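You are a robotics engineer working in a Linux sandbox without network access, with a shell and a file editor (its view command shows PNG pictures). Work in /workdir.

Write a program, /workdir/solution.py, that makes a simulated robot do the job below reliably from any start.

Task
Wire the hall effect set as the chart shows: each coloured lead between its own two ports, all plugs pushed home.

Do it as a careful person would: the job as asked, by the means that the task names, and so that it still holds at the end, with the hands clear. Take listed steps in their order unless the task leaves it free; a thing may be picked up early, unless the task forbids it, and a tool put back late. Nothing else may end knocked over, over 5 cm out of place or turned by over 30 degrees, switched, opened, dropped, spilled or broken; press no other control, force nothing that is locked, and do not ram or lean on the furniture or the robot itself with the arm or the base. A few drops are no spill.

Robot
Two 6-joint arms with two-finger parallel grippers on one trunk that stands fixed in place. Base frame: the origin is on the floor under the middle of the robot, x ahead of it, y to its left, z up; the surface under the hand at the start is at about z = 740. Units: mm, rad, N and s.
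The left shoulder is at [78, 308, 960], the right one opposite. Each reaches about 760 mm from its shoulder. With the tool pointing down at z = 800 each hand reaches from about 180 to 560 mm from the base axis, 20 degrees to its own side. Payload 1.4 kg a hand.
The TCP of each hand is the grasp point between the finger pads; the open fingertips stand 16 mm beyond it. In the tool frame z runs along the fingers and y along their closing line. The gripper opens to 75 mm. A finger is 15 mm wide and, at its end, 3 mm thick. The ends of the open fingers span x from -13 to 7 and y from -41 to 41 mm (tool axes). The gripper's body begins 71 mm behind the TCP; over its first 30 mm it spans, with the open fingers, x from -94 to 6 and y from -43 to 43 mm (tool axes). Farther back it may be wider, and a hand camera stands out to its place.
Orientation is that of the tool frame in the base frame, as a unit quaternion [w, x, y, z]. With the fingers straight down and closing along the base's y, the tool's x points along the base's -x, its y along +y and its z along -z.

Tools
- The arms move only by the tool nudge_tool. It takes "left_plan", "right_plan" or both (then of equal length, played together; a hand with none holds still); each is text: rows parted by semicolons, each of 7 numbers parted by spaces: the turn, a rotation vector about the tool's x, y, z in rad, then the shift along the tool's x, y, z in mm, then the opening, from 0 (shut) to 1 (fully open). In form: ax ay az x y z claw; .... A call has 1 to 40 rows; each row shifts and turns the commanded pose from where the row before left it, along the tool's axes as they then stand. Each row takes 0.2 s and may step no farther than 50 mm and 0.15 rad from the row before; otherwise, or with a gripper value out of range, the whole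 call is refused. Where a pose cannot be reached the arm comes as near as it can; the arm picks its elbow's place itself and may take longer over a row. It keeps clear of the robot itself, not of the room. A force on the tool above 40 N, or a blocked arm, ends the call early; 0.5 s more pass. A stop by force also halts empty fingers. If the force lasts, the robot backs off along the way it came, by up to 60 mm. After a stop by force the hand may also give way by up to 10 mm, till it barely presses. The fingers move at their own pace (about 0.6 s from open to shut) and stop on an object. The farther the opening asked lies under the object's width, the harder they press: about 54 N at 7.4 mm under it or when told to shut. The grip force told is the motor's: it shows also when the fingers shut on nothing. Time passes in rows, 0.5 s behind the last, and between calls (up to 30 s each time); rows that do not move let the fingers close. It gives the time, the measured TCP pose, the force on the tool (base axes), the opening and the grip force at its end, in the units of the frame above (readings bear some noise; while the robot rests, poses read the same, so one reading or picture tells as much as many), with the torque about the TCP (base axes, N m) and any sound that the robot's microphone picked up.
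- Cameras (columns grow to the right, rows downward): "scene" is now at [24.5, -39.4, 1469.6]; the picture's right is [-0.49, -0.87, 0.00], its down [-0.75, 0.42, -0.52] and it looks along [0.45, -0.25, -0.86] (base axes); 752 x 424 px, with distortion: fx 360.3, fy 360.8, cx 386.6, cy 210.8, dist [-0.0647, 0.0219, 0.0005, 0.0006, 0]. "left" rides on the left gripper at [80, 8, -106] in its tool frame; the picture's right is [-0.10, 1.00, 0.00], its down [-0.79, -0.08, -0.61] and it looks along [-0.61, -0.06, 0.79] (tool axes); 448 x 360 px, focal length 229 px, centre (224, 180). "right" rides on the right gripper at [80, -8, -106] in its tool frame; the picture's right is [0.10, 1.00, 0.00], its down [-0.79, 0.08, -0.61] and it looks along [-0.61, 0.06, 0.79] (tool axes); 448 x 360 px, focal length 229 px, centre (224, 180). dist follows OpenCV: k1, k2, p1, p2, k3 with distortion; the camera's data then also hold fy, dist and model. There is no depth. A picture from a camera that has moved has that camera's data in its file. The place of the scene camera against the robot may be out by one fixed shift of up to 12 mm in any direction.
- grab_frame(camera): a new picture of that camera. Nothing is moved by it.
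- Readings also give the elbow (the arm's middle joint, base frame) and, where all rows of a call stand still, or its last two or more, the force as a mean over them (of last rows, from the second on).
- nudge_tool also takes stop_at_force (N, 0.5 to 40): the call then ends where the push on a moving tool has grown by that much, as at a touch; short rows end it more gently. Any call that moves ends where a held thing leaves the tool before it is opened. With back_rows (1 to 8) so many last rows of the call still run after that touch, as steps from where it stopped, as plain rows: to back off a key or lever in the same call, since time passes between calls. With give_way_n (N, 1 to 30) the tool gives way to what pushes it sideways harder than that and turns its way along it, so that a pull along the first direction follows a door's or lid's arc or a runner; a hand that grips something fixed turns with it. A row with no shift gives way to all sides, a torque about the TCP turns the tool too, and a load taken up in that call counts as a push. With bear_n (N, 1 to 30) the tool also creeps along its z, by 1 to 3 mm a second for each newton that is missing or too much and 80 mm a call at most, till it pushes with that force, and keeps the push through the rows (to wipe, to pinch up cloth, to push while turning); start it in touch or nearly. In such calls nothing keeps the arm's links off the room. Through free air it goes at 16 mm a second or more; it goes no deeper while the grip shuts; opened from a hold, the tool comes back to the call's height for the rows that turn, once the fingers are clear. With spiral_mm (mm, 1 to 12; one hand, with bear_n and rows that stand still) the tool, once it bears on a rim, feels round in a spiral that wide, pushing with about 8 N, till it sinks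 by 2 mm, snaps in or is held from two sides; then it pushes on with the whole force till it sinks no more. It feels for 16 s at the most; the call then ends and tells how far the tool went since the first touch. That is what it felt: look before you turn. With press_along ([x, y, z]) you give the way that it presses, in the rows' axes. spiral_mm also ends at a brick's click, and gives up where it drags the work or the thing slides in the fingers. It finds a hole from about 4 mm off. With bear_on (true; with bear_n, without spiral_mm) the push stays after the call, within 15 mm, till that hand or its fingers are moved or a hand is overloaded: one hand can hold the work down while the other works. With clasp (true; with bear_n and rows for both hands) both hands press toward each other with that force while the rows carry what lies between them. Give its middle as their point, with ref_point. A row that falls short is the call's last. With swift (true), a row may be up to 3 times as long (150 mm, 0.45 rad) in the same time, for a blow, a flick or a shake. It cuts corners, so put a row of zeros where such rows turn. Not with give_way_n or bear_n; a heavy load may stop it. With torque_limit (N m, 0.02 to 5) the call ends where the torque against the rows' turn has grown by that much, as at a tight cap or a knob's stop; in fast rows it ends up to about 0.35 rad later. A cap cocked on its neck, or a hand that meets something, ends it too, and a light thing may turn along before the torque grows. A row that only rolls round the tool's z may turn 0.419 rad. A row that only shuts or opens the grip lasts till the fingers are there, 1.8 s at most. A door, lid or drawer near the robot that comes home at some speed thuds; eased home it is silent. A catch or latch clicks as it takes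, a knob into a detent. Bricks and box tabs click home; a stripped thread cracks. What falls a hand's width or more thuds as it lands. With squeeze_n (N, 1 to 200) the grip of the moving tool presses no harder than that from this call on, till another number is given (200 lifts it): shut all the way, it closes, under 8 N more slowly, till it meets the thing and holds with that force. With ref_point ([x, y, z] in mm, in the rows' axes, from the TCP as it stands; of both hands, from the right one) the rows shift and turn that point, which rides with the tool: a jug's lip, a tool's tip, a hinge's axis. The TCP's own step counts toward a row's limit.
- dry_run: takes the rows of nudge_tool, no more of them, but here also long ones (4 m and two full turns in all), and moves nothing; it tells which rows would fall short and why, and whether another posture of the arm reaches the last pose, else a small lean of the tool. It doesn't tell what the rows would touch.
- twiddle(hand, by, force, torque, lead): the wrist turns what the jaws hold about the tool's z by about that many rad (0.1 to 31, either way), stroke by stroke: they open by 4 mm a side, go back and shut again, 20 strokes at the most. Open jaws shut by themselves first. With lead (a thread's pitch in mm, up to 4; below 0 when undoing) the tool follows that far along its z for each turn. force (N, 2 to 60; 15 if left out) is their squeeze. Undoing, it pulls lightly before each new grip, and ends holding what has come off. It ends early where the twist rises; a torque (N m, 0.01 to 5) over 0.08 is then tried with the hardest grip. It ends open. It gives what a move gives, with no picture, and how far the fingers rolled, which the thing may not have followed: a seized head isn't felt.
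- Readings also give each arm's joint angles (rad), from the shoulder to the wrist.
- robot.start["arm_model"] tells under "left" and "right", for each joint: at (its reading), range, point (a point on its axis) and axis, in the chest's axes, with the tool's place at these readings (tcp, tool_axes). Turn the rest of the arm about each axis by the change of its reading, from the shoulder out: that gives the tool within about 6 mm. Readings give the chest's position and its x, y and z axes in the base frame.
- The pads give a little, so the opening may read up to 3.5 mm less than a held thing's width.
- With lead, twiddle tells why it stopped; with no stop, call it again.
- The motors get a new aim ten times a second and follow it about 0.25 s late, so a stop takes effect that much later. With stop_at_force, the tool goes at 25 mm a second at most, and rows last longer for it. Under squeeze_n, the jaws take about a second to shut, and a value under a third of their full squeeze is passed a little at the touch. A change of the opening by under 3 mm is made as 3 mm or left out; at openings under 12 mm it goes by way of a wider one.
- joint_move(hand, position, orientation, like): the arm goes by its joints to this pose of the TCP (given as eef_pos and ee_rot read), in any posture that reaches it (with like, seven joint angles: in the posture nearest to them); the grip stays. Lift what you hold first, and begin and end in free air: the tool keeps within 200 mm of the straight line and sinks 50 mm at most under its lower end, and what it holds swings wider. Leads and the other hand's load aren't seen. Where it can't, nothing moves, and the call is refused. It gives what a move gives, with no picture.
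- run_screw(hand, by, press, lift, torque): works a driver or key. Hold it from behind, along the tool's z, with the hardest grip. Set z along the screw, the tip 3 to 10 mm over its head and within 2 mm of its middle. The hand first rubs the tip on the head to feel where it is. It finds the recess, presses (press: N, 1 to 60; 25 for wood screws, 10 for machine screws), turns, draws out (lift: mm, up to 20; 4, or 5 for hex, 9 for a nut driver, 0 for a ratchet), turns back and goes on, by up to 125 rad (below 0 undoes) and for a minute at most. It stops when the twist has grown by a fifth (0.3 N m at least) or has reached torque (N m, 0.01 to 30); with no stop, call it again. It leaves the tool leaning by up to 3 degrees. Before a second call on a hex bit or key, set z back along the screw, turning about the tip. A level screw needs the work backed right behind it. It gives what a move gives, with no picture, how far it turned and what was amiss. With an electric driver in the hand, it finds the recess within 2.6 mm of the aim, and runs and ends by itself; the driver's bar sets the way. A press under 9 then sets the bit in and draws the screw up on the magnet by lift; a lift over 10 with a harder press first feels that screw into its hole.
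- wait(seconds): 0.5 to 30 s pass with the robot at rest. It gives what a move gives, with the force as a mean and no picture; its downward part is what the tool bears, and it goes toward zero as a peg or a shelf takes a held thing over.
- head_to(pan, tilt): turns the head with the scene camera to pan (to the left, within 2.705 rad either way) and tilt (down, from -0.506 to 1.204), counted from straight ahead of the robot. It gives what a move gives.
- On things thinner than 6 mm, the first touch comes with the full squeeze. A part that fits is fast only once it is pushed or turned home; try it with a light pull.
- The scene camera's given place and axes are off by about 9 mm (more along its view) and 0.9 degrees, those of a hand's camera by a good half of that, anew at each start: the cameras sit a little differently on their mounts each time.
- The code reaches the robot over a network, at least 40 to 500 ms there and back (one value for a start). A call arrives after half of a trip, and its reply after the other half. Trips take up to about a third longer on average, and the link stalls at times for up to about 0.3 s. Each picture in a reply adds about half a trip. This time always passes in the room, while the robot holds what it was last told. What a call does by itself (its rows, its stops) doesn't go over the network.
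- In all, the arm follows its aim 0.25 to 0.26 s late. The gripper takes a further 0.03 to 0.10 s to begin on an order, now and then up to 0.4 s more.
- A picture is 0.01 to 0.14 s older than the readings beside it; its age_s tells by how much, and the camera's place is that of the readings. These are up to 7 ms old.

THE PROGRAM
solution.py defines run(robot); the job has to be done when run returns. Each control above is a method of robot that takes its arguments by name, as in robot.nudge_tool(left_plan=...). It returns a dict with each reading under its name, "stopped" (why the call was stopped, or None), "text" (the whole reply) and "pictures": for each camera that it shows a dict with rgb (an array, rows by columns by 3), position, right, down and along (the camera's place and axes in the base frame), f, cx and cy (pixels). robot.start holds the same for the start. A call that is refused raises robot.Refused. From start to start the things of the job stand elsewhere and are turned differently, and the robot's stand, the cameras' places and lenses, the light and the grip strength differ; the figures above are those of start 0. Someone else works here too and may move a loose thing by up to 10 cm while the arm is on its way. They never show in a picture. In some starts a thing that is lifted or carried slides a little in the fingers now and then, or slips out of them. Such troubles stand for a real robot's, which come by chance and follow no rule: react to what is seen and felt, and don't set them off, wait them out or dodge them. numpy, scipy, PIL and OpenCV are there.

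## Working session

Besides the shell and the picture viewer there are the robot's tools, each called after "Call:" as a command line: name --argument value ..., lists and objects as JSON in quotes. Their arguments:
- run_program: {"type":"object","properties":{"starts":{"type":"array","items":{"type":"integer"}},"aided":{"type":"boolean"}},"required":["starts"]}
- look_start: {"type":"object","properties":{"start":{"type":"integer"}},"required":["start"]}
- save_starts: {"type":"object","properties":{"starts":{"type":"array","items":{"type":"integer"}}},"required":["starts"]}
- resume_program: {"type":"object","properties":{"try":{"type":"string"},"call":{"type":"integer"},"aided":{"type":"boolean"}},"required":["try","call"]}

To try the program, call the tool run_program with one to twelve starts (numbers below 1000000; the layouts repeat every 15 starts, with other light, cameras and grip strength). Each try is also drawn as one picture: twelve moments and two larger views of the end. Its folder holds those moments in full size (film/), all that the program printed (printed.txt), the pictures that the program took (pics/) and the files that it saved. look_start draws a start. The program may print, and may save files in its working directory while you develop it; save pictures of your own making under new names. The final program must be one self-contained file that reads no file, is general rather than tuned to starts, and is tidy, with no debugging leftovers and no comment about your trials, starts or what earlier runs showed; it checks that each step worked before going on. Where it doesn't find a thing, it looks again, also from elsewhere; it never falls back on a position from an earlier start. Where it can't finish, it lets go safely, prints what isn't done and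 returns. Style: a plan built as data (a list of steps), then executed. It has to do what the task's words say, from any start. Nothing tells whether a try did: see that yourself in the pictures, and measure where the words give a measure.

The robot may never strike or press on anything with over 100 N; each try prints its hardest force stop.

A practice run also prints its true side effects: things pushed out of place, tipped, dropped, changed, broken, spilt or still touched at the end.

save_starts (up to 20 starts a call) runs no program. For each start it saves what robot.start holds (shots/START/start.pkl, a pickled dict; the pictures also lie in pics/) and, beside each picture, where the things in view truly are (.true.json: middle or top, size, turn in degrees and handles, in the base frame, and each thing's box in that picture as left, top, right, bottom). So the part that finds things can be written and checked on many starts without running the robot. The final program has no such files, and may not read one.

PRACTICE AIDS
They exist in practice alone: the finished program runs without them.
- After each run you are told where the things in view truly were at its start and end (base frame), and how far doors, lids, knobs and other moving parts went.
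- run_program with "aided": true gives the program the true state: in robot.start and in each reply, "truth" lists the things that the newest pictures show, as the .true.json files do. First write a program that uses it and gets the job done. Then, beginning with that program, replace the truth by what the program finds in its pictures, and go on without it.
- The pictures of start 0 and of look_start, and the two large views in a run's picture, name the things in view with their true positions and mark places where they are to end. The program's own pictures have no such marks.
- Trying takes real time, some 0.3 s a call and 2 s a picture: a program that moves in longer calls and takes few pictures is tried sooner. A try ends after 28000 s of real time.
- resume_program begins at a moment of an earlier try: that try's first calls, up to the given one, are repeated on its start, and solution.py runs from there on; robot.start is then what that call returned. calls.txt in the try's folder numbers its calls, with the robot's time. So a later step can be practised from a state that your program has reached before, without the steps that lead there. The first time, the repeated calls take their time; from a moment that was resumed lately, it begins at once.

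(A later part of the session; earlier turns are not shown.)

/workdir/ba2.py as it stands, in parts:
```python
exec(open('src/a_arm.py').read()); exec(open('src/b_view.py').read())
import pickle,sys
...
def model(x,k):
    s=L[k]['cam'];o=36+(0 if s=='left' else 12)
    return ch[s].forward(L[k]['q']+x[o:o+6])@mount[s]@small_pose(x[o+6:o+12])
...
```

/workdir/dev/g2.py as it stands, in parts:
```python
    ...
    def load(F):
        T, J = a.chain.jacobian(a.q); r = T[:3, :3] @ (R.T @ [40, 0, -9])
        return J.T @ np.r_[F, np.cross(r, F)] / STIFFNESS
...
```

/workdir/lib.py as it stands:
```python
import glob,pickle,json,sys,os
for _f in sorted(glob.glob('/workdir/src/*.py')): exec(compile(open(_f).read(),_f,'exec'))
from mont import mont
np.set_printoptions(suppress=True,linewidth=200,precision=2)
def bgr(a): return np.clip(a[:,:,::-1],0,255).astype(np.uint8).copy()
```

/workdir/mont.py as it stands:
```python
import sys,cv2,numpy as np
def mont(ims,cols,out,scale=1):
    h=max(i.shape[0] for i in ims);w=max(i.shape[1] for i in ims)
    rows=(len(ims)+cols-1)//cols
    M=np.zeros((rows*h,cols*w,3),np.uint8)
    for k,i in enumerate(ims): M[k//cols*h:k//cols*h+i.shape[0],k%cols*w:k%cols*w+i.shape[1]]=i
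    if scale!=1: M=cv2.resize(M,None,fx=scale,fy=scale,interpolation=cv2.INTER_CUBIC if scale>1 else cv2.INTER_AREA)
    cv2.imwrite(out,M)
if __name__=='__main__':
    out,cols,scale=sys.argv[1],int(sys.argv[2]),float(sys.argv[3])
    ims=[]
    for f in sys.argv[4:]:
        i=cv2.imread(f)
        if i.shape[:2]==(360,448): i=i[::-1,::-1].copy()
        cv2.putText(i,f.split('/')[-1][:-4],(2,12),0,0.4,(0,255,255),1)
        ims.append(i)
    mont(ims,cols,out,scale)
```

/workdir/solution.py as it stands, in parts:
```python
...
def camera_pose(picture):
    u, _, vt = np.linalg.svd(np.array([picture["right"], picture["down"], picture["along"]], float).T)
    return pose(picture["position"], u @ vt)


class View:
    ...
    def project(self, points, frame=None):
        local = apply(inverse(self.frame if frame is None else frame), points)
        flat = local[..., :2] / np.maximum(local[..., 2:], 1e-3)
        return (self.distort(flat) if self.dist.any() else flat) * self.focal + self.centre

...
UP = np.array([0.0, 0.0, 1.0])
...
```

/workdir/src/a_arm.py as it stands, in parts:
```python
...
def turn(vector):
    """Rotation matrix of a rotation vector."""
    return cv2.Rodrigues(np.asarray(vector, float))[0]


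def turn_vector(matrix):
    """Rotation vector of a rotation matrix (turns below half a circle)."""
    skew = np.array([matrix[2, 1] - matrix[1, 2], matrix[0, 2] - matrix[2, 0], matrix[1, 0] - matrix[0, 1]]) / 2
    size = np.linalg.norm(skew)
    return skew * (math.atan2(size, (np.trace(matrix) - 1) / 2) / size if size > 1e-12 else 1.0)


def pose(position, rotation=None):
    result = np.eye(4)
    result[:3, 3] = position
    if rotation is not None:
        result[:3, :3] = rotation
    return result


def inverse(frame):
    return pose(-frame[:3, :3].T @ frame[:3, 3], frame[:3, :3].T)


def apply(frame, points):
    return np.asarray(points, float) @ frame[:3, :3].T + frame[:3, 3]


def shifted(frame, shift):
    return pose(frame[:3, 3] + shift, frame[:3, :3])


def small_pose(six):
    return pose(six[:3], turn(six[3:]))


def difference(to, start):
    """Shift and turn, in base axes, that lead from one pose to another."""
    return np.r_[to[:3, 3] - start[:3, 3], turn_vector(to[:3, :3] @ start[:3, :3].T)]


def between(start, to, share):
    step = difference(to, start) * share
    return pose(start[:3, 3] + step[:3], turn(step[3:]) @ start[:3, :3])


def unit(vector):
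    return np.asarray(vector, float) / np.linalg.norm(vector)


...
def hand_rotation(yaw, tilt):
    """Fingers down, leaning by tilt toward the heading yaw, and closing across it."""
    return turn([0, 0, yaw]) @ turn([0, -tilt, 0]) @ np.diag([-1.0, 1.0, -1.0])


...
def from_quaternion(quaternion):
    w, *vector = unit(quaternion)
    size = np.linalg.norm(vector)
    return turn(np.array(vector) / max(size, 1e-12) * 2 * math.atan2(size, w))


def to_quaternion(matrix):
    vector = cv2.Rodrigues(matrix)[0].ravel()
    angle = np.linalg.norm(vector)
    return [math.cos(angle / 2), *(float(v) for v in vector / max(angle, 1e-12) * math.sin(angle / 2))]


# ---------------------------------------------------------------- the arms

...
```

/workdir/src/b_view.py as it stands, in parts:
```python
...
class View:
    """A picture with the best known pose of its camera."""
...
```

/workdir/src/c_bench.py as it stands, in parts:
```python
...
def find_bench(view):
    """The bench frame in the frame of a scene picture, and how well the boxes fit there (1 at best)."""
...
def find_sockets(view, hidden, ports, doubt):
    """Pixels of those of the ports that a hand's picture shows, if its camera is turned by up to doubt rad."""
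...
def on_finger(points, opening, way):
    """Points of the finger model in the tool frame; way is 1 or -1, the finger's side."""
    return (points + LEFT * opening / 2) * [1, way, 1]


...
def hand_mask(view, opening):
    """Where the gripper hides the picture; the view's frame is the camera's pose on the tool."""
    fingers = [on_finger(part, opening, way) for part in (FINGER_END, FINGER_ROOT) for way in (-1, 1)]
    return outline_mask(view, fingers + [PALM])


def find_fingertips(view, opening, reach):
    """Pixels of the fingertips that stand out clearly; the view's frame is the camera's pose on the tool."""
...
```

```bash
cd /workdir && cat > /tmp/t.py <<'E'
import sys; sys.path.insert(0,'/workdir')
from lib import *
st,L=pickle.load(open('runs/010_start0/log.pkl','rb'))
P=[l['pic'] for l in L if l['cam']=='scene']
for r in ('005_start0','005_start2','005_start8'):
    try:
        st,L=pickle.load(open(f'runs/{r}/log.pkl','rb')); P+=[l['pic'] for l in L if l['cam']=='scene']
    except Exception as e: print(e)
for p in P:
    B,s=find_bench(View(p)); print(B[:2,3],round(math.degrees(math.atan2(B[1,0],B[0,0])),1),round(s,2))
E
python3 /tmp/t.py
```

```text
[Errno 2] No such file or directory: 'runs/005_start2/log.pkl'
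[Errno 2] No such file or directory: 'runs/005_start8/log.pkl'
[ 579.5  -125.25] -4.0 0.78
[ 579.5 -126. ] -4.1 0.68
[ 559.25 -128.75] 0.4 0.86
[ 559.25 -126.5 ] 0.5 0.9
[ 559.25 -126.5 ] 0.5 0.9
[ 558.75 -126.5 ] 0.6 0.88
[ 559.25 -127.  ] 0.6 0.89
[ 557.75 -126.5 ] 0.8 0.77
[ 650.75 -177.75] -20.3 0.68
[ 560.  -126.5] 0.3 0.84
[ 559.5 -127. ] 0.5 0.87
[ 580.   -124.75] -4.0 0.74
[ 558.75 -128.25] 0.8 0.81
[ 557.75 -126.5 ] 0.6 0.9
```

```bash
cd /workdir && python3 - <<'E'
s=open('src/a_arm.py').read()
a=s.index('# ---------------------------------------------------------------- the arms')
open('src/a_geometry.py','w').write(s[:a].rstrip()+'\n')
E
rm src/a_arm.py
cat > src/e_arm.py <<'E'


# ---------------------------------------------------------------- the arms

JOINTS = [0, 1, 3, 4, 5, 6]                                            # places of the real joints in the readings
STIFFNESS = np.array([80e3, 80e3, 80e3, 10e3, 10e3, 10e3])             # N mm / rad
FRICTION_LAG = np.array([0.007, 0.026, 0.019, 0.026, 0.018, 0.016])    # rad, first guess of what a joint trails by
JOINT_TOLERANCE = np.array([0.0008, 0.001, 0.001, 0.002, 0.002, 0.006])
JOINT_MARGIN = np.array([0.1, 0.1, 0.1, 0.14, 0.14, 0.16])
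STRAIGHT_ELBOW = 0.62                                                  # rad, the elbow is kept more bent than this
FULL_OPENING = 75.0
OFFSET, GAIN, PLAY, LOCAL, MOUNT, BENCH = (slice(k, k + 6) for k in range(0, 36, 6))
ERROR_SPREAD = np.r_[[0.025, 0.04, 0.04, 0.06, 0.06, 0.06], [0.025] * 6, [0.0015] * 6,
                     [0.002, 0.0015, 0.0015, 0.003, 0.003, 0.003], [4, 4, 4, 0.007, 0.007, 0.007], [10, 10, 3, 0.001, 0.001, 0.015]]


class Trouble(Exception):
    """A step did not work out; the message says what was seen or felt."""


class Chain:
    """Kinematics of one arm in the base frame."""

    def __init__(self, model, chest):
        self.axes = np.array([unit(model["axis"][j]) for j in JOINTS])
        self.points = np.array([model["point"][j] for j in JOINTS]) + chest
        self.zero = np.array([model["at"][j] for j in JOINTS])
        u, _, vt = np.linalg.svd(np.array(model["tool_axes"]).T)
        self.tool = pose(np.array(model["tcp"]) + chest, u @ vt)
        self.low, self.high = np.array([model["range"][j] for j in JOINTS]).T

    def frames(self, q):
        """Tool pose, joint axes and points on them."""
        rotation, shift = np.eye(3), np.zeros(3)
        axes, points = np.empty((6, 3)), np.empty((6, 3))
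        for j in range(6):
            axes[j], points[j] = rotation @ self.axes[j], rotation @ self.points[j] + shift
            rotation = rotation @ turn(self.axes[j] * (q[j] - self.zero[j]))
            shift = points[j] - rotation @ self.points[j]
        return pose(shift, rotation) @ self.tool, axes, points

    def forward(self, q):
        return self.frames(q)[0]

    def jacobian(self, q):
        tool, axes, points = self.frames(q)
        return tool, np.vstack([np.cross(axes, tool[:3, 3] - points).T, axes.T])

    def solve(self, target, q):
        """Joint angles for a pose, in the posture of q; None where they would come near a limit."""
        q = np.array(q, float)
        for _ in range(18):
            tool, jacobian = self.jacobian(q)
            step = np.linalg.lstsq(jacobian, difference(target, tool), rcond=None)[0]
            size = np.abs(step).max()
            q += step * min(1.0, 0.5 / max(size, 1e-9))
            q[2] = max(q[2], STRAIGHT_ELBOW)
            if size < 1e-4:
                return q if np.all((q > self.low + JOINT_MARGIN) & (q < self.high - JOINT_MARGIN)) else None
        return None


class Calibration:
    """A Kalman filter over what makes an arm's readings differ from where it is on the bench.

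    Each joint has an offset, a gain error, some play, and a local error that fades as the arm travels.
    """

    def __init__(self, chain, camera, middle):
        self.chain, self.camera, self.middle = chain, camera, middle
        self.bench = np.eye(4)
        self.errors = np.zeros(len(ERROR_SPREAD))
        self.errors[PLAY] = 0.002
        self.doubt = np.diag(ERROR_SPREAD ** 2)

    def joints(self, errors, q, taken_up):
        return q + errors[OFFSET] + errors[LOCAL] + errors[GAIN] * (q - self.middle) - errors[PLAY] * taken_up

    def reading(self, joints, taken_up):
        errors = self.errors
        return (joints - errors[OFFSET] - errors[LOCAL] + errors[GAIN] * self.middle + errors[PLAY] * taken_up) / (1 + errors[GAIN])

    def bench_pose(self, errors):
        return self.bench @ small_pose(errors[BENCH])

    def tool(self, errors, q, taken_up):
        return inverse(self.bench_pose(errors)) @ self.chain.forward(self.joints(errors, q, taken_up))

    def mount(self, errors):
        return self.camera @ small_pose(errors[MOUNT])

    def travel(self, angle):
        kept = np.ones(len(self.errors))
        kept[LOCAL] = math.exp(-angle / 0.5)
        self.errors = self.errors * kept
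        self.doubt = self.doubt * np.outer(kept, kept) + np.diag(ERROR_SPREAD ** 2 * (1 - kept ** 2))

    def spread(self, measure):
        """Standard deviations of a function of the errors."""
        root = np.linalg.cholesky(self.doubt)
        value = measure(self.errors)
        return np.linalg.norm([(measure(self.errors + 0.01 * column) - value) * 100 for column in root.T], axis=0)

    def learn(self, misfit, limit=5.0):
        """Takes in a measurement, given as its misfit in standard deviations, unless it is too far from all that is known."""
        root = np.linalg.cholesky(self.doubt)
        fit = least_squares(lambda z: np.r_[z, misfit(self.errors + root @ z)], np.zeros(len(root)), method="lm", max_nfev=400)
        count = len(fit.fun) - len(root)
        if 2 * fit.cost > limit ** 2 + 2 * count:
            return False
        self.errors = self.errors + root @ fit.x
        self.doubt = root @ np.linalg.inv(fit.jac.T @ fit.jac) @ root.T
        return True


class Arm:
    """One arm, steered in the bench frame, with its errors and its friction made up for joint by joint."""

    def __init__(self, robot, side):
        self.robot, self.side, self.outward = robot, side, 1 if side == "left" else -1
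        self.chain = Chain(robot.start["arm_model"][side], np.round(robot.start["chest position"]))
        self.read(robot.start)
        self.command, self.opening = self.q.copy(), self.width
        self.lag = {1: FRICTION_LAG.copy(), -1: -FRICTION_LAG}
        self.sounds = []
        self.middle = self.chain.solve(pose([430, self.outward * 170, 800], hand_rotation(0, 0.5)), [0.3, 0.4, 1.9, 0.4, 1.6, 0])
        self.parked = self.chain.solve(pose([230, self.outward * 480, 980], hand_rotation(self.outward * 0.6, 0)), self.middle)
        camera = inverse(self.chain.forward(self.q)) @ camera_pose(robot.start["pictures"][side])
        self.calibration = Calibration(self.chain, camera, self.middle)

    # where the arm is

    def read(self, reply):
        """Takes in the readings; the tool's pose is read more finely than the joints, so it refines them."""
        self.reply = reply
        q = np.array(reply[self.side + "_joint angles"])[JOINTS]
        tool, jacobian = self.chain.jacobian(q)
        read = pose(reply[self.side + "_eef_pos"], from_quaternion(reply[self.side + "_ee_rot"]))
        weights = np.array([10, 10, 10, 1000, 1000, 1000.0])
        rows = np.vstack([jacobian * weights[:, None], np.eye(6) * 1200])
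        self.q = q + np.linalg.lstsq(rows, np.r_[difference(read, tool) * weights, np.zeros(6)], rcond=None)[0]
        self.width = reply[self.side + "_grip_width"]

    @property
    def taken_up(self):
        """To which side each joint's play is taken up."""
        return np.clip((self.command - self.q) / FRICTION_LAG * 2, -1, 1)

    @property
    def joints(self):
        return self.calibration.joints(self.calibration.errors, self.q, self.taken_up)

    @property
    def tool(self):
        return self.calibration.tool(self.calibration.errors, self.q, self.taken_up)

    @property
    def mount(self):
        return self.calibration.mount(self.calibration.errors)

    @property
    def bench(self):
        return self.calibration.bench_pose(self.calibration.errors)

    def solve(self, tool, near=None):
        return self.chain.solve(self.bench @ tool, self.middle if near is None else near)

    # commands

    def rows(self, commands, longest=1.0):
        """Rows of nudge_tool that lead the commanded pose through these joint angles."""
        rows, last = [], self.chain.forward(self.command)
        for command in commands:
            start, goal = last, self.chain.forward(command)
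            step = difference(goal, start) / longest
            count = max(1, math.ceil(max(np.linalg.norm(step[:3]) / 48, np.linalg.norm(step[3:]) / 0.145)))
            for k in range(1, count + 1):
                following = between(start, goal, k / count)
                local = inverse(last) @ following
                numbers = [*turn_vector(local[:3, :3]), *local[:3, 3], self.opening / FULL_OPENING]
                rows.append(" ".join(f"{n:.6f}" for n in numbers))
                last = following
        return rows

    def play(self, commands):
        """Runs the commands; where the robot cuts them short, takes up its command anew and raises Trouble."""
        commands = [np.clip(c, self.chain.low + 0.005, self.chain.high - 0.005) for c in commands]
        rows, before = self.rows(commands), self.q
        for first in range(0, len(rows), 40):
            self.read(self.robot.nudge_tool(**{self.side + "_plan": ";".join(rows[first:first + 40])}))
            lines = self.reply["text"].splitlines()
            self.sounds += [line for line in lines if line.startswith("heard")]
            amiss = self.reply["stopped"] or next((line for line in lines if "out of reach" in line), None)
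            if amiss:
                self.hold_here()
                raise Trouble(f"{self.side} arm: {amiss}")
        self.command = commands[-1]
        self.calibration.travel(np.linalg.norm(self.q - before))

    def hold_here(self):
        """Makes the pose where the arm is its commanded pose."""
        tool = self.chain.forward(self.q)
        self.command = self.q.copy()
        try:
            self.read(self.robot.joint_move(hand=self.side, position=[float(v) for v in tool[:3, 3]],
                                            orientation=to_quaternion(tool[:3, :3]),
                                            like=self.reply[self.side + "_joint angles"]))
        except self.robot.Refused as refusal:
            print(f"{self.side} arm: {refusal}")

    def lead(self, path):
        """Commands that make the joints follow a path, each ahead of it by its lag, and the way each joint goes last."""
        commands, command, expected, ways = [], self.command.copy(), self.joints, np.zeros(6, int)
        for joints in path:
            moving = np.abs(joints - expected) > JOINT_TOLERANCE
            ways = np.where(moving, np.sign(joints - expected), ways)
            command = np.where(moving, self.command_for(joints, ways), command)
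            expected = np.where(moving, joints, expected)
            commands.append(command)
        return commands, ways

    def command_for(self, joints, ways):
        return self.calibration.reading(joints, ways) + np.where(ways > 0, self.lag[1], self.lag[-1]) * np.abs(ways)

    def follow(self, path, rest=1):
        """Follows a path of joint angles through free air, and learns the joints' lags from where they stop."""
        before = self.q
        commands, ways = self.lead(path)
        self.play(commands + commands[-1:] * rest)
        if rest:
            for way in (1, -1):
                seen = way * np.clip(way * (self.command - self.q), 0.3 * FRICTION_LAG, 2 * FRICTION_LAG)
                moved = (ways == way) & (way * (self.q - before) > 0.004) & (way * (path[-1] - path[len(path) // 2]) >= 0)
                self.lag[way] = np.where(moved, 0.4 * self.lag[way] + 0.6 * seen, self.lag[way])

    def route(self, waypoints, start=None):
        """Joint angles along straight lines through waypoints (poses or joint angles); None if one is out of reach."""
        path = [self.joints if start is None else start]
        for waypoint in waypoints:
            first, last = path[-1], waypoint if waypoint.ndim == 1 else self.solve(waypoint)
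            if last is None:
                return None
            ends = self.chain.forward(first), self.chain.forward(last)
            count = math.ceil(np.linalg.norm(difference(*ends)[:3]) / 70)
            for share in np.arange(1, count) / max(count, 1):
                plain = first + (last - first) * share
                straight = self.chain.solve(pose(between(*ends, share)[:3, 3], self.chain.forward(plain)[:3, :3]), plain)
                path.append(plain if straight is None or np.abs(straight - plain).max() > 0.6 else straight)
            path.append(last)
        return np.array(path)

    def timed(self, path, speed):
        """A path cut into rows, eased in and out; speed is the top speed in mm a second."""
        tools = [self.chain.forward(joints) for joints in path]
        steps = [difference(b, a) for a, b in zip(tools, tools[1:])]
        lengths = np.r_[0, np.cumsum([max(np.linalg.norm(s[:3]), 330 * np.linalg.norm(s[3:]), 1e-6) for s in steps])]
        count = math.ceil(lengths[-1] / (speed * 0.2)) + 2
        pace = np.minimum(np.minimum(np.arange(1, count + 1) / 2, np.arange(count, 0, -1) / 3), 1)
        along = np.cumsum(pace) / pace.sum() * lengths[-1]
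        return np.stack([np.interp(along, lengths, angles) for angles in np.transpose(path)], axis=1)

    def move(self, *waypoints, speed=220.0, rest=1):
        path = self.route(waypoints)
        if path is None:
            raise Trouble(f"{self.side} arm cannot reach {np.round(waypoints[-1][:3, 3])}")
        self.follow(self.timed(path, speed), rest)

    def can_move(self, *waypoints):
        """Whether the waypoints are in reach, with the arm clear of the robot itself."""
        path = self.route(waypoints)
        if path is None:
            return False
        readings = [self.calibration.reading(joints, 0) for joints in path[1::-(-len(path) // 30)]] + [self.calibration.reading(path[-1], 0)]
        return "fall short" not in self.robot.dry_run(**{self.side + "_plan": ";".join(self.rows(readings, 20))})["text"]

    def press(self, tool, way, force, point, rows=2):
        """Holds a pose against a contact at a point of the tool, pushing with force N along way."""
        joints = self.solve(tool, self.joints)
        if joints is None:
            raise Trouble(f"{self.side} arm is at the end of its reach")
        frame, jacobian = self.chain.jacobian(joints)
        way = self.bench[:3, :3] @ way
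        rates = np.linalg.solve(jacobian, np.r_[way, 0, 0, 0])
        load = jacobian.T @ np.r_[way, np.cross(frame[:3, :3] @ point, way)] * force / STIFFNESS
        ways = np.where(np.abs(rates) > 2e-4, np.sign(rates), self.taken_up) * (force > 0)
        command = self.command_for(joints, ways) + load
        self.play([self.command + (command - self.command) * k / rows for k in range(1, rows + 1)] + [command])

    def grip(self, opening):
        self.opening = opening
        self.play([self.command] * 2)

    # looking

    def look(self, open_ports, empty=True):
        """A picture of the hand's camera in the bench frame; the sockets and fingertips in it refine the calibration."""
        calibration, q, taken_up = self.calibration, self.q, self.taken_up
        view = View(self.robot.grab_frame(camera=self.side)["pictures"][self.side], self.mount)

        def camera(errors):
            return calibration.tool(errors, q, taken_up) @ calibration.mount(errors)

        if empty:
            spread = calibration.spread(lambda errors: view.moved(calibration.mount(errors)).project(FINGER_TIP)).max()
            tips = find_fingertips(view, self.width, int(min(4 + 3 * spread, 22)))
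            points = np.array([on_finger(FINGER_TIP, self.width, way) for way in tips])
            if tips:
                calibration.learn(lambda errors: (view.moved(calibration.mount(errors)).project(points) - list(tips.values())).ravel() / 0.7)
        hidden = hand_mask(view.moved(self.mount), self.width)
        view = view.moved(camera(calibration.errors))
        ahead = view.frame[:3, 3] * [0, 1, 0] + UP * PORT_HEIGHT
        doubt = 0.015 + 3.5 * calibration.spread(lambda errors: unit(apply(inverse(camera(errors)), ahead))).max()
        self.sockets = find_sockets(view, hidden, open_ports, doubt)
        ports, pixels = list(self.sockets), list(self.sockets.values())
        enough = len(ports) >= (1 if doubt < 0.06 else 2 if doubt < 0.12 else 4) and (doubt < 0.12 or len(set(ON_STAGE[ports])) == 2)
        if not (enough and calibration.learn(lambda errors: (view.moved(camera(errors)).project(PORTS[ports]) - pixels).ravel() / 0.6)):
            self.sockets = {}
        return view.moved(camera(calibration.errors)), hidden
E
cat > dev/harness.py <<'E'

import pickle, time, sys
np.set_printoptions(suppress=True, linewidth=200, precision=2)
LOG = []
def note(kind, **kw): LOG.append(dict(kind=kind, **kw))
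class Spy:
    def __init__(self, robot):
        self.robot, self.start, self.Refused = robot, robot.start, robot.Refused; self.time = 0; self.calls = 0; self.truth = robot.start.get('truth')
    def __getattr__(self, name):
        def call(**kw):
            r = getattr(self.robot, name)(**kw); self.calls += 1
            self.time = r.get('time', self.time); self.truth = r.get('truth', self.truth)
            if name == 'grab_frame': self.pic = r['pictures'][kw['camera']]; note('pic', cam=kw['camera'], pic=self.pic, truth=r.get('truth'), call=self.calls, time=self.time)
            return r
        return call
_look = Arm.look
def look(self, *a, **k):
    before = self.tool; e0 = self.calibration.errors.copy(); d0 = self.calibration.doubt.copy()
    v, h = _look(self, *a, **k)
    LOG[-1].update(q=self.q.copy(), c=self.command.copy(), width=self.width, frame=v.frame, tool=self.tool, before=before, mount=self.mount, bench=self.bench, bench0=self.calibration.bench, sockets=self.sockets, errors=self.calibration.errors.copy(), e0=e0, d0=d0, args=(a, k))
    return v, h
Arm.look = look
_follow = Arm.follow
def follow(self, path, rest=1):
    q0, c0, j0, lag = self.q.copy(), self.command.copy(), self.joints, {w: l.copy() for w, l in self.lag.items()}
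    _follow(self, path, rest)
    note('move', side=self.side, q0=q0, c0=c0, j0=j0, lag=lag, path=np.array(path), q=self.q.copy(), c=self.command.copy(), joints=self.joints, rest=rest, time=self.reply['time'],
         err=difference(self.chain.forward(self.joints), self.chain.forward(path[-1])))
Arm.follow = follow
def save(robot): pickle.dump((robot.start, LOG), open('log.pkl', 'wb'))
E
cat > dev/c1.py <<'E'
def run(robot):
    robot = Spy(robot)
    try: go(robot)
    finally: save(robot)
def go(robot):
    arms = [Arm(robot, s) for s in ('left', 'right')]
    for a in arms: a.move(a.parked, rest=0)
    robot.head_to(pan=0.0, tilt=0.92)
    B, s = find_bench(View(robot.grab_frame(camera='scene')['pictures']['scene'])); print(B[:2, 3], s)
    for a in arms:
        a.calibration.bench = B; o = a.outward
        back = max(-170, 365 - B[0, 3]); mid = o * 20 - B[1, 3]
        views = [(back, o * 156, 110, 0, .8, 0, 75), (back + 30, mid + o * 40, 80, -o * .3, .7, 0, 75), (back, mid, 65, o * .5, .45, 0, 24), (-80, mid + o * 20, 65, 0, .5, o * .4, 12),
                 (-75, o * 200, 60, 0, .5, 0, 12), (-85, o * 290, 65, 0, .55, 0, 24), (back, o * 300, 65, -o * .6, .45, 0, 24)]
        first = True
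        for x, y, z, yaw, tilt, roll, opening in views:
            T = pose([x, y, z], turn([-roll, 0, 0]) @ hand_rotation(yaw, tilt))
            way = [shifted(T, UP * 60), T] if first else [T]
            if not a.can_move(*way): print('skip', x, y); continue
            first = False
            a.opening = opening
            a.move(*way); t = a.tool
            a.look(list(range(12)))
            print(a.side[0], t[:3, 3], difference(a.tool, t)[:3], list(a.sockets))
        a.move(shifted(a.tool, UP * 70), a.parked, rest=0)
E
cat > b.sh <<'E'
#!/bin/bash
cd /workdir; cat src/*.py dev/harness.py dev/$1.py > solution.py; python3 -m py_compile solution.py && echo built
E
chmod +x b.sh; ./b.sh c1; python3 -c "
from lib import *
class R: pass
for k in range(15):
    r=R(); r.start=pickle.load(open(f'shots/{k}/start.pkl','rb'))
    for s in('left','right'):
        a=Arm(r,s); p=a.timed(a.route([a.parked]),220)
        if k<2: print(a.middle,a.parked,len(p),len(a.rows(a.lead(p)[0])))
        zs=[a.chain.forward(q)[2,3] for q in p]
        assert min(zs)>900,(k,s,min(zs))
"
```

```text
built
[0.38 0.43 2.1  0.14 1.75 0.33] [-0.78  0.07  1.75  1.32  1.57 -0.18] 7 7
[0.38 0.43 2.1  0.14 1.75 0.33] [-0.78  0.07  1.75  1.32  1.57 -0.18] 8 8
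[0.38 0.43 2.1  0.14 1.75 0.33] [-0.78  0.07  1.75  1.32  1.57 -0.18] 12 12
[0.38 0.43 2.1  0.14 1.75 0.33] [-0.78  0.07  1.75  1.32  1.57 -0.18] 9 9
```

Call:
run_program --starts '[0,2,6]' --aided true

```text
start 0: the program ran to its end; ended at 57 s after 48 calls; force stops 0; side effects: none; picture: runs/011_start0/film.png
truly, at the start (base frame, mm): blue lead middle [335.0, 130.0, 743.0]; blue plug middle [448.0, 176.0, 745.0], turned -88.0 degrees; blue plug middle [450.0, 91.0, 745.0], turned -88.0 degrees; red lead middle [342.0, 29.0, 743.0]; red plug middle [463.0, 48.0, 745.0], turned -101.0 degrees; red plug middle [446.0, -35.0, 745.0], turned -101.0 degrees; white lead middle [318.0, -25.0, 743.0]; white plug middle [436.0, 4.0, 745.0], turned -97.0 degrees; white plug middle [426.0, -81.0, 745.0], turned -97.0 degrees; black lead middle [395.0, -143.0, 743.0]; black plug middle [510.0, -101.0, 745.0], turned -91.0 degrees; black plug middle [509.0, -186.0, 745.0], turned -91.0 degrees; yellow lead middle [289.0, -243.0, 743.0]; yellow plug middle [408.0, -271.0, 745.0], turned -124.0 degrees; yellow plug middle [361.0, -342.0, 746.0], turned -123.0 degrees; green lead middle [376.0, -367.0, 743.0]
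truly, at the end (base frame, mm): blue lead middle [335.0, 130.0, 743.0]; blue plug middle [448.0, 176.0, 745.0], turned -88.0 degrees; blue plug middle [450.0, 91.0, 745.0], turned -88.0 degrees; red lead middle [342.0, 29.0, 743.0]; red plug middle [463.0, 48.0, 745.0], turned -101.0 degrees; red plug middle [446.0, -35.0, 745.0], turned -101.0 degrees; white lead middle [318.0, -25.0, 743.0]; white plug middle [436.0, 4.0, 745.0], turned -97.0 degrees; white plug middle [426.0, -81.0, 745.0], turned -97.0 degrees; black lead middle [395.0, -143.0, 743.0]; black plug middle [510.0, -101.0, 745.0], turned -91.0 degrees; black plug middle [509.0, -186.0, 745.0], turned -91.0 degrees; yellow lead middle [289.0, -243.0, 743.0]; yellow plug middle [408.0, -271.0, 745.0], turned -124.0 degrees; yellow plug middle [361.0, -342.0, 746.0], turned -123.0 degrees; green lead middle [376.0, -367.0, 743.0]
[ 557.75 -126.5 ] 0.9021743022468466
l [-171.93  158.19  105.86] [  0.76 -16.49   0.14] [0, 1, 2, 3, 4, 5, 6, 7, 8]
l [-141.28  186.44   78.36] [-0.26 -0.21  2.8 ] [0, 1, 3, 4, 6, 7, 8, 9, 10, 11]
l [-170.36  147.82   65.39] [ 1.44 -2.21  1.98] [1, 3, 4, 5]
l [-80.21 167.52  64.7 ] [-0.29 -0.07 -0.56] [0, 1, 3, 4, 5, 6, 7, 8]
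l [-74.71 200.12  60.72] [0.96 0.24 0.87] [0, 1, 3, 4, 5]
l [-84.98 289.34  62.75] [ 0.67 -1.03  0.71] [0, 2, 3, 4]
l [-171.43  299.63   65.78] [-2.15  0.39  0.3 ] [0, 8, 9, 10, 11]
r [-172.75 -156.21  105.5 ] [  0.6  -18.7  -18.45] [3, 4, 5, 6, 7, 8, 9, 10]
r [-140.18   66.68   78.11] [-1.34 -9.48  8.28] [0, 3, 4, 6, 7]
r [-170.39  106.19   65.43] [1.99 2.2  0.91] [1, 2, 5, 9, 10, 11]
r [-81.48  85.09  60.36] [-1.18  0.29 -1.32] [0, 1, 2, 5, 6, 7]
r [ -74.8  -200.73   61.02] [2.95 1.8  1.17] [6, 7, 8, 10, 11]
r [ -85.38 -289.11   63.48] [ 0.01  0.44 -0.04] [7, 8, 9, 11]
r [-171.33 -299.39   64.84] [ 0.1  -0.46  0.38] [0, 1, 2, 3, 11]

start 2: the program crashed; ended at 0 s after 1 calls; force stops 0; side effects: none; picture: runs/011_start2/film.png
truly, at the start (base frame, mm): blue lead middle [269.0, 215.0, 742.0]; blue plug middle [370.0, 283.0, 745.0], turned -77.0 degrees; blue plug middle [390.0, 200.0, 745.0], turned -77.0 degrees; red lead middle [337.0, 72.0, 743.0]; red plug middle [436.0, 144.0, 745.0], turned -72.0 degrees; red plug middle [459.0, 64.0, 745.0], turned -79.0 degrees; white lead middle [366.0, 59.0, 743.0]; white plug middle [481.0, 103.0, 745.0], turned -90.0 degrees; white plug middle [480.0, 17.0, 745.0], turned -85.0 degrees; black lead middle [385.0, -69.0, 743.0]; black plug middle [494.0, -15.0, 745.0], turned -84.0 degrees; black plug middle [503.0, -99.0, 745.0], turned -84.0 degrees; yellow lead middle [309.0, -154.0, 743.0]; yellow plug middle [431.0, -154.0, 745.0], turned -110.0 degrees; yellow plug middle [402.0, -233.0, 745.0], turned -110.0 degrees; green lead middle [321.0, -292.0, 743.0]
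truly, at the end (base frame, mm): blue lead middle [269.0, 215.0, 742.0]; blue plug middle [370.0, 283.0, 745.0], turned -77.0 degrees; blue plug middle [390.0, 200.0, 745.0], turned -77.0 degrees; red lead middle [337.0, 72.0, 743.0]; red plug middle [436.0, 144.0, 745.0], turned -72.0 degrees; red plug middle [459.0, 64.0, 745.0], turned -79.0 degrees; white lead middle [366.0, 59.0, 743.0]; white plug middle [481.0, 103.0, 745.0], turned -90.0 degrees; white plug middle [480.0, 17.0, 745.0], turned -85.0 degrees; black lead middle [385.0, -69.0, 743.0]; black plug middle [494.0, -15.0, 745.0], turned -84.0 degrees; black plug middle [503.0, -99.0, 745.0], turned -84.0 degrees; yellow lead middle [309.0, -154.0, 743.0]; yellow plug middle [431.0, -154.0, 745.0], turned -110.0 degrees; yellow plug middle [402.0, -233.0, 745.0], turned -110.0 degrees; green lead middle [321.0, -292.0, 743.0]
Traceback (most recent call last):
  File "solution.py", line 823, in run
    try: go(robot)
         ~~^^^^^^^
  File "solution.py", line 827, in go
    for a in arms: a.move(a.parked, rest=0)
                   ~~~~~~^^^^^^^^^^^^^^^^^^
  File "solution.py", line 738, in move
    self.follow(self.timed(path, speed), rest)
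    ~~~~~~~~~~~^^^^^^^^^^^^^^^^^^^^^^^^^^^^^^^
  File "solution.py", line 816, in follow
    _follow(self, path, rest)
    ~~~~~~~^^^^^^^^^^^^^^^^^^
  File "solution.py", line 701, in follow
    self.play(commands + commands[-1:] * rest)
    ~~~~~~~~~^^^^^^^^^^^^^^^^^^^^^^^^^^^^^^^^^
  File "solution.py", line 662, in play
    self.read(self.robot.nudge_tool(**{self.side + "_plan": ";".join(rows[first:first + 40])}))
              ~~~~~~~~~~~~~~~~~~~~~^^^^^^^^^^^^^^^^^^^^^^^^^^^^^^^^^^^^^^^^^^^^^^^^^^^^^^^^^^^
  File "solution.py", line 801, in call
    r = getattr(self.robot, name)(**kw); self.calls += 1
Refused: 1.001333 is not a number from 0 to 1

start 6: the program ran to its end; ended at 50 s after 48 calls; force stops 0; side effects: none; picture: runs/011_start6/film.png
truly, at the start (base frame, mm): blue lead middle [305.0, 314.0, 741.0]; blue plug middle [425.0, 287.0, 745.0], turned -124.0 degrees; blue plug middle [379.0, 218.0, 745.0], turned -120.0 degrees; red lead middle [329.0, 182.0, 743.0]; red plug middle [451.0, 176.0, 745.0], turned -112.0 degrees; red plug middle [417.0, 98.0, 745.0], turned -113.0 degrees; white lead middle [322.0, 11.0, 743.0]; white plug middle [441.0, 38.0, 745.0], turned -97.0 degrees; white plug middle [430.0, -46.0, 745.0], turned -97.0 degrees; black lead middle [316.0, -164.0, 743.0]; black plug middle [432.0, -124.0, 745.0], turned -91.0 degrees; black plug middle [430.0, -209.0, 745.0], turned -91.0 degrees; yellow lead middle [273.0, -330.0, 743.0]; yellow plug middle [390.0, -293.0, 745.0], turned -93.0 degrees; yellow plug middle [386.0, -378.0, 745.0], turned -93.0 degrees; green lead middle [363.0, -535.0, 743.0]
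truly, at the end (base frame, mm): blue lead middle [305.0, 314.0, 741.0]; blue plug middle [425.0, 287.0, 745.0], turned -124.0 degrees; blue plug middle [379.0, 218.0, 745.0], turned -120.0 degrees; red lead middle [329.0, 182.0, 743.0]; red plug middle [451.0, 176.0, 745.0], turned -112.0 degrees; red plug middle [417.0, 98.0, 745.0], turned -113.0 degrees; white lead middle [322.0, 11.0, 743.0]; white plug middle [441.0, 38.0, 745.0], turned -97.0 degrees; white plug middle [430.0, -46.0, 745.0], turned -97.0 degrees; black lead middle [316.0, -164.0, 743.0]; black plug middle [432.0, -124.0, 745.0], turned -91.0 degrees; black plug middle [430.0, -209.0, 745.0], turned -91.0 degrees; yellow lead middle [273.0, -330.0, 743.0]; yellow plug middle [390.0, -293.0, 745.0], turned -93.0 degrees; yellow plug middle [386.0, -378.0, 745.0], turned -93.0 degrees; green lead middle [363.0, -535.0, 743.0]
[502.25 -98.25] 0.8898068324065628
l [-137.49  157.7   107.22] [-3.27 12.32 -3.61] [0, 1, 2, 3, 4, 5, 6, 7, 8]
l [-107.69  157.73   79.21] [0.26 1.88 0.98] [0, 1, 3, 4, 6, 7, 8, 9, 10, 11]
l [-137.31  120.19   66.16] [0.01 2.84 2.31] [2, 3, 4, 5, 6]
l [-81.44 138.84  60.76] [-0.56  1.41 -0.78] [0, 1, 2, 4, 5, 6, 7, 8]
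l [-76.11 199.9   59.82] [ 0.45  0.16 -0.04] [0, 1, 3, 4, 5]
l [-85.22 289.83  65.4 ] [ 0.72 -0.92  1.17] [0, 2, 3, 4]
l [-138.36  300.21   65.01] [ 1.38  1.2  -0.19] [2, 6, 7, 8, 9, 10, 11]
r [-140.39 -155.2   104.29] [-2.02  8.37 -7.62] [3, 4, 5, 6, 7, 8, 9, 10, 11]
r [-108.9    37.51   77.21] [ 4.07 -1.65 -0.82] [0, 1, 2, 3, 4, 5, 6, 7]
r [-136.73   78.66   65.58] [-1.92  2.23  4.66] [2, 3, 5, 8, 9, 10, 11]
r [-81.64  56.34  61.14] [ 0.5  -0.14  0.87] [0, 1, 2, 3, 5, 6, 7]
r [ -75.46 -200.75   59.33] [1.14 0.71 0.84] [6, 7, 8, 10, 11]
r [ -87.52 -289.66   64.42] [-0.29  0.36  0.71] [7, 8, 9, 11]
r [-136.   -299.79   65.18] [-0.18 -0.75  0.74] [0, 1, 2, 3, 4, 5, 9, 11]
```

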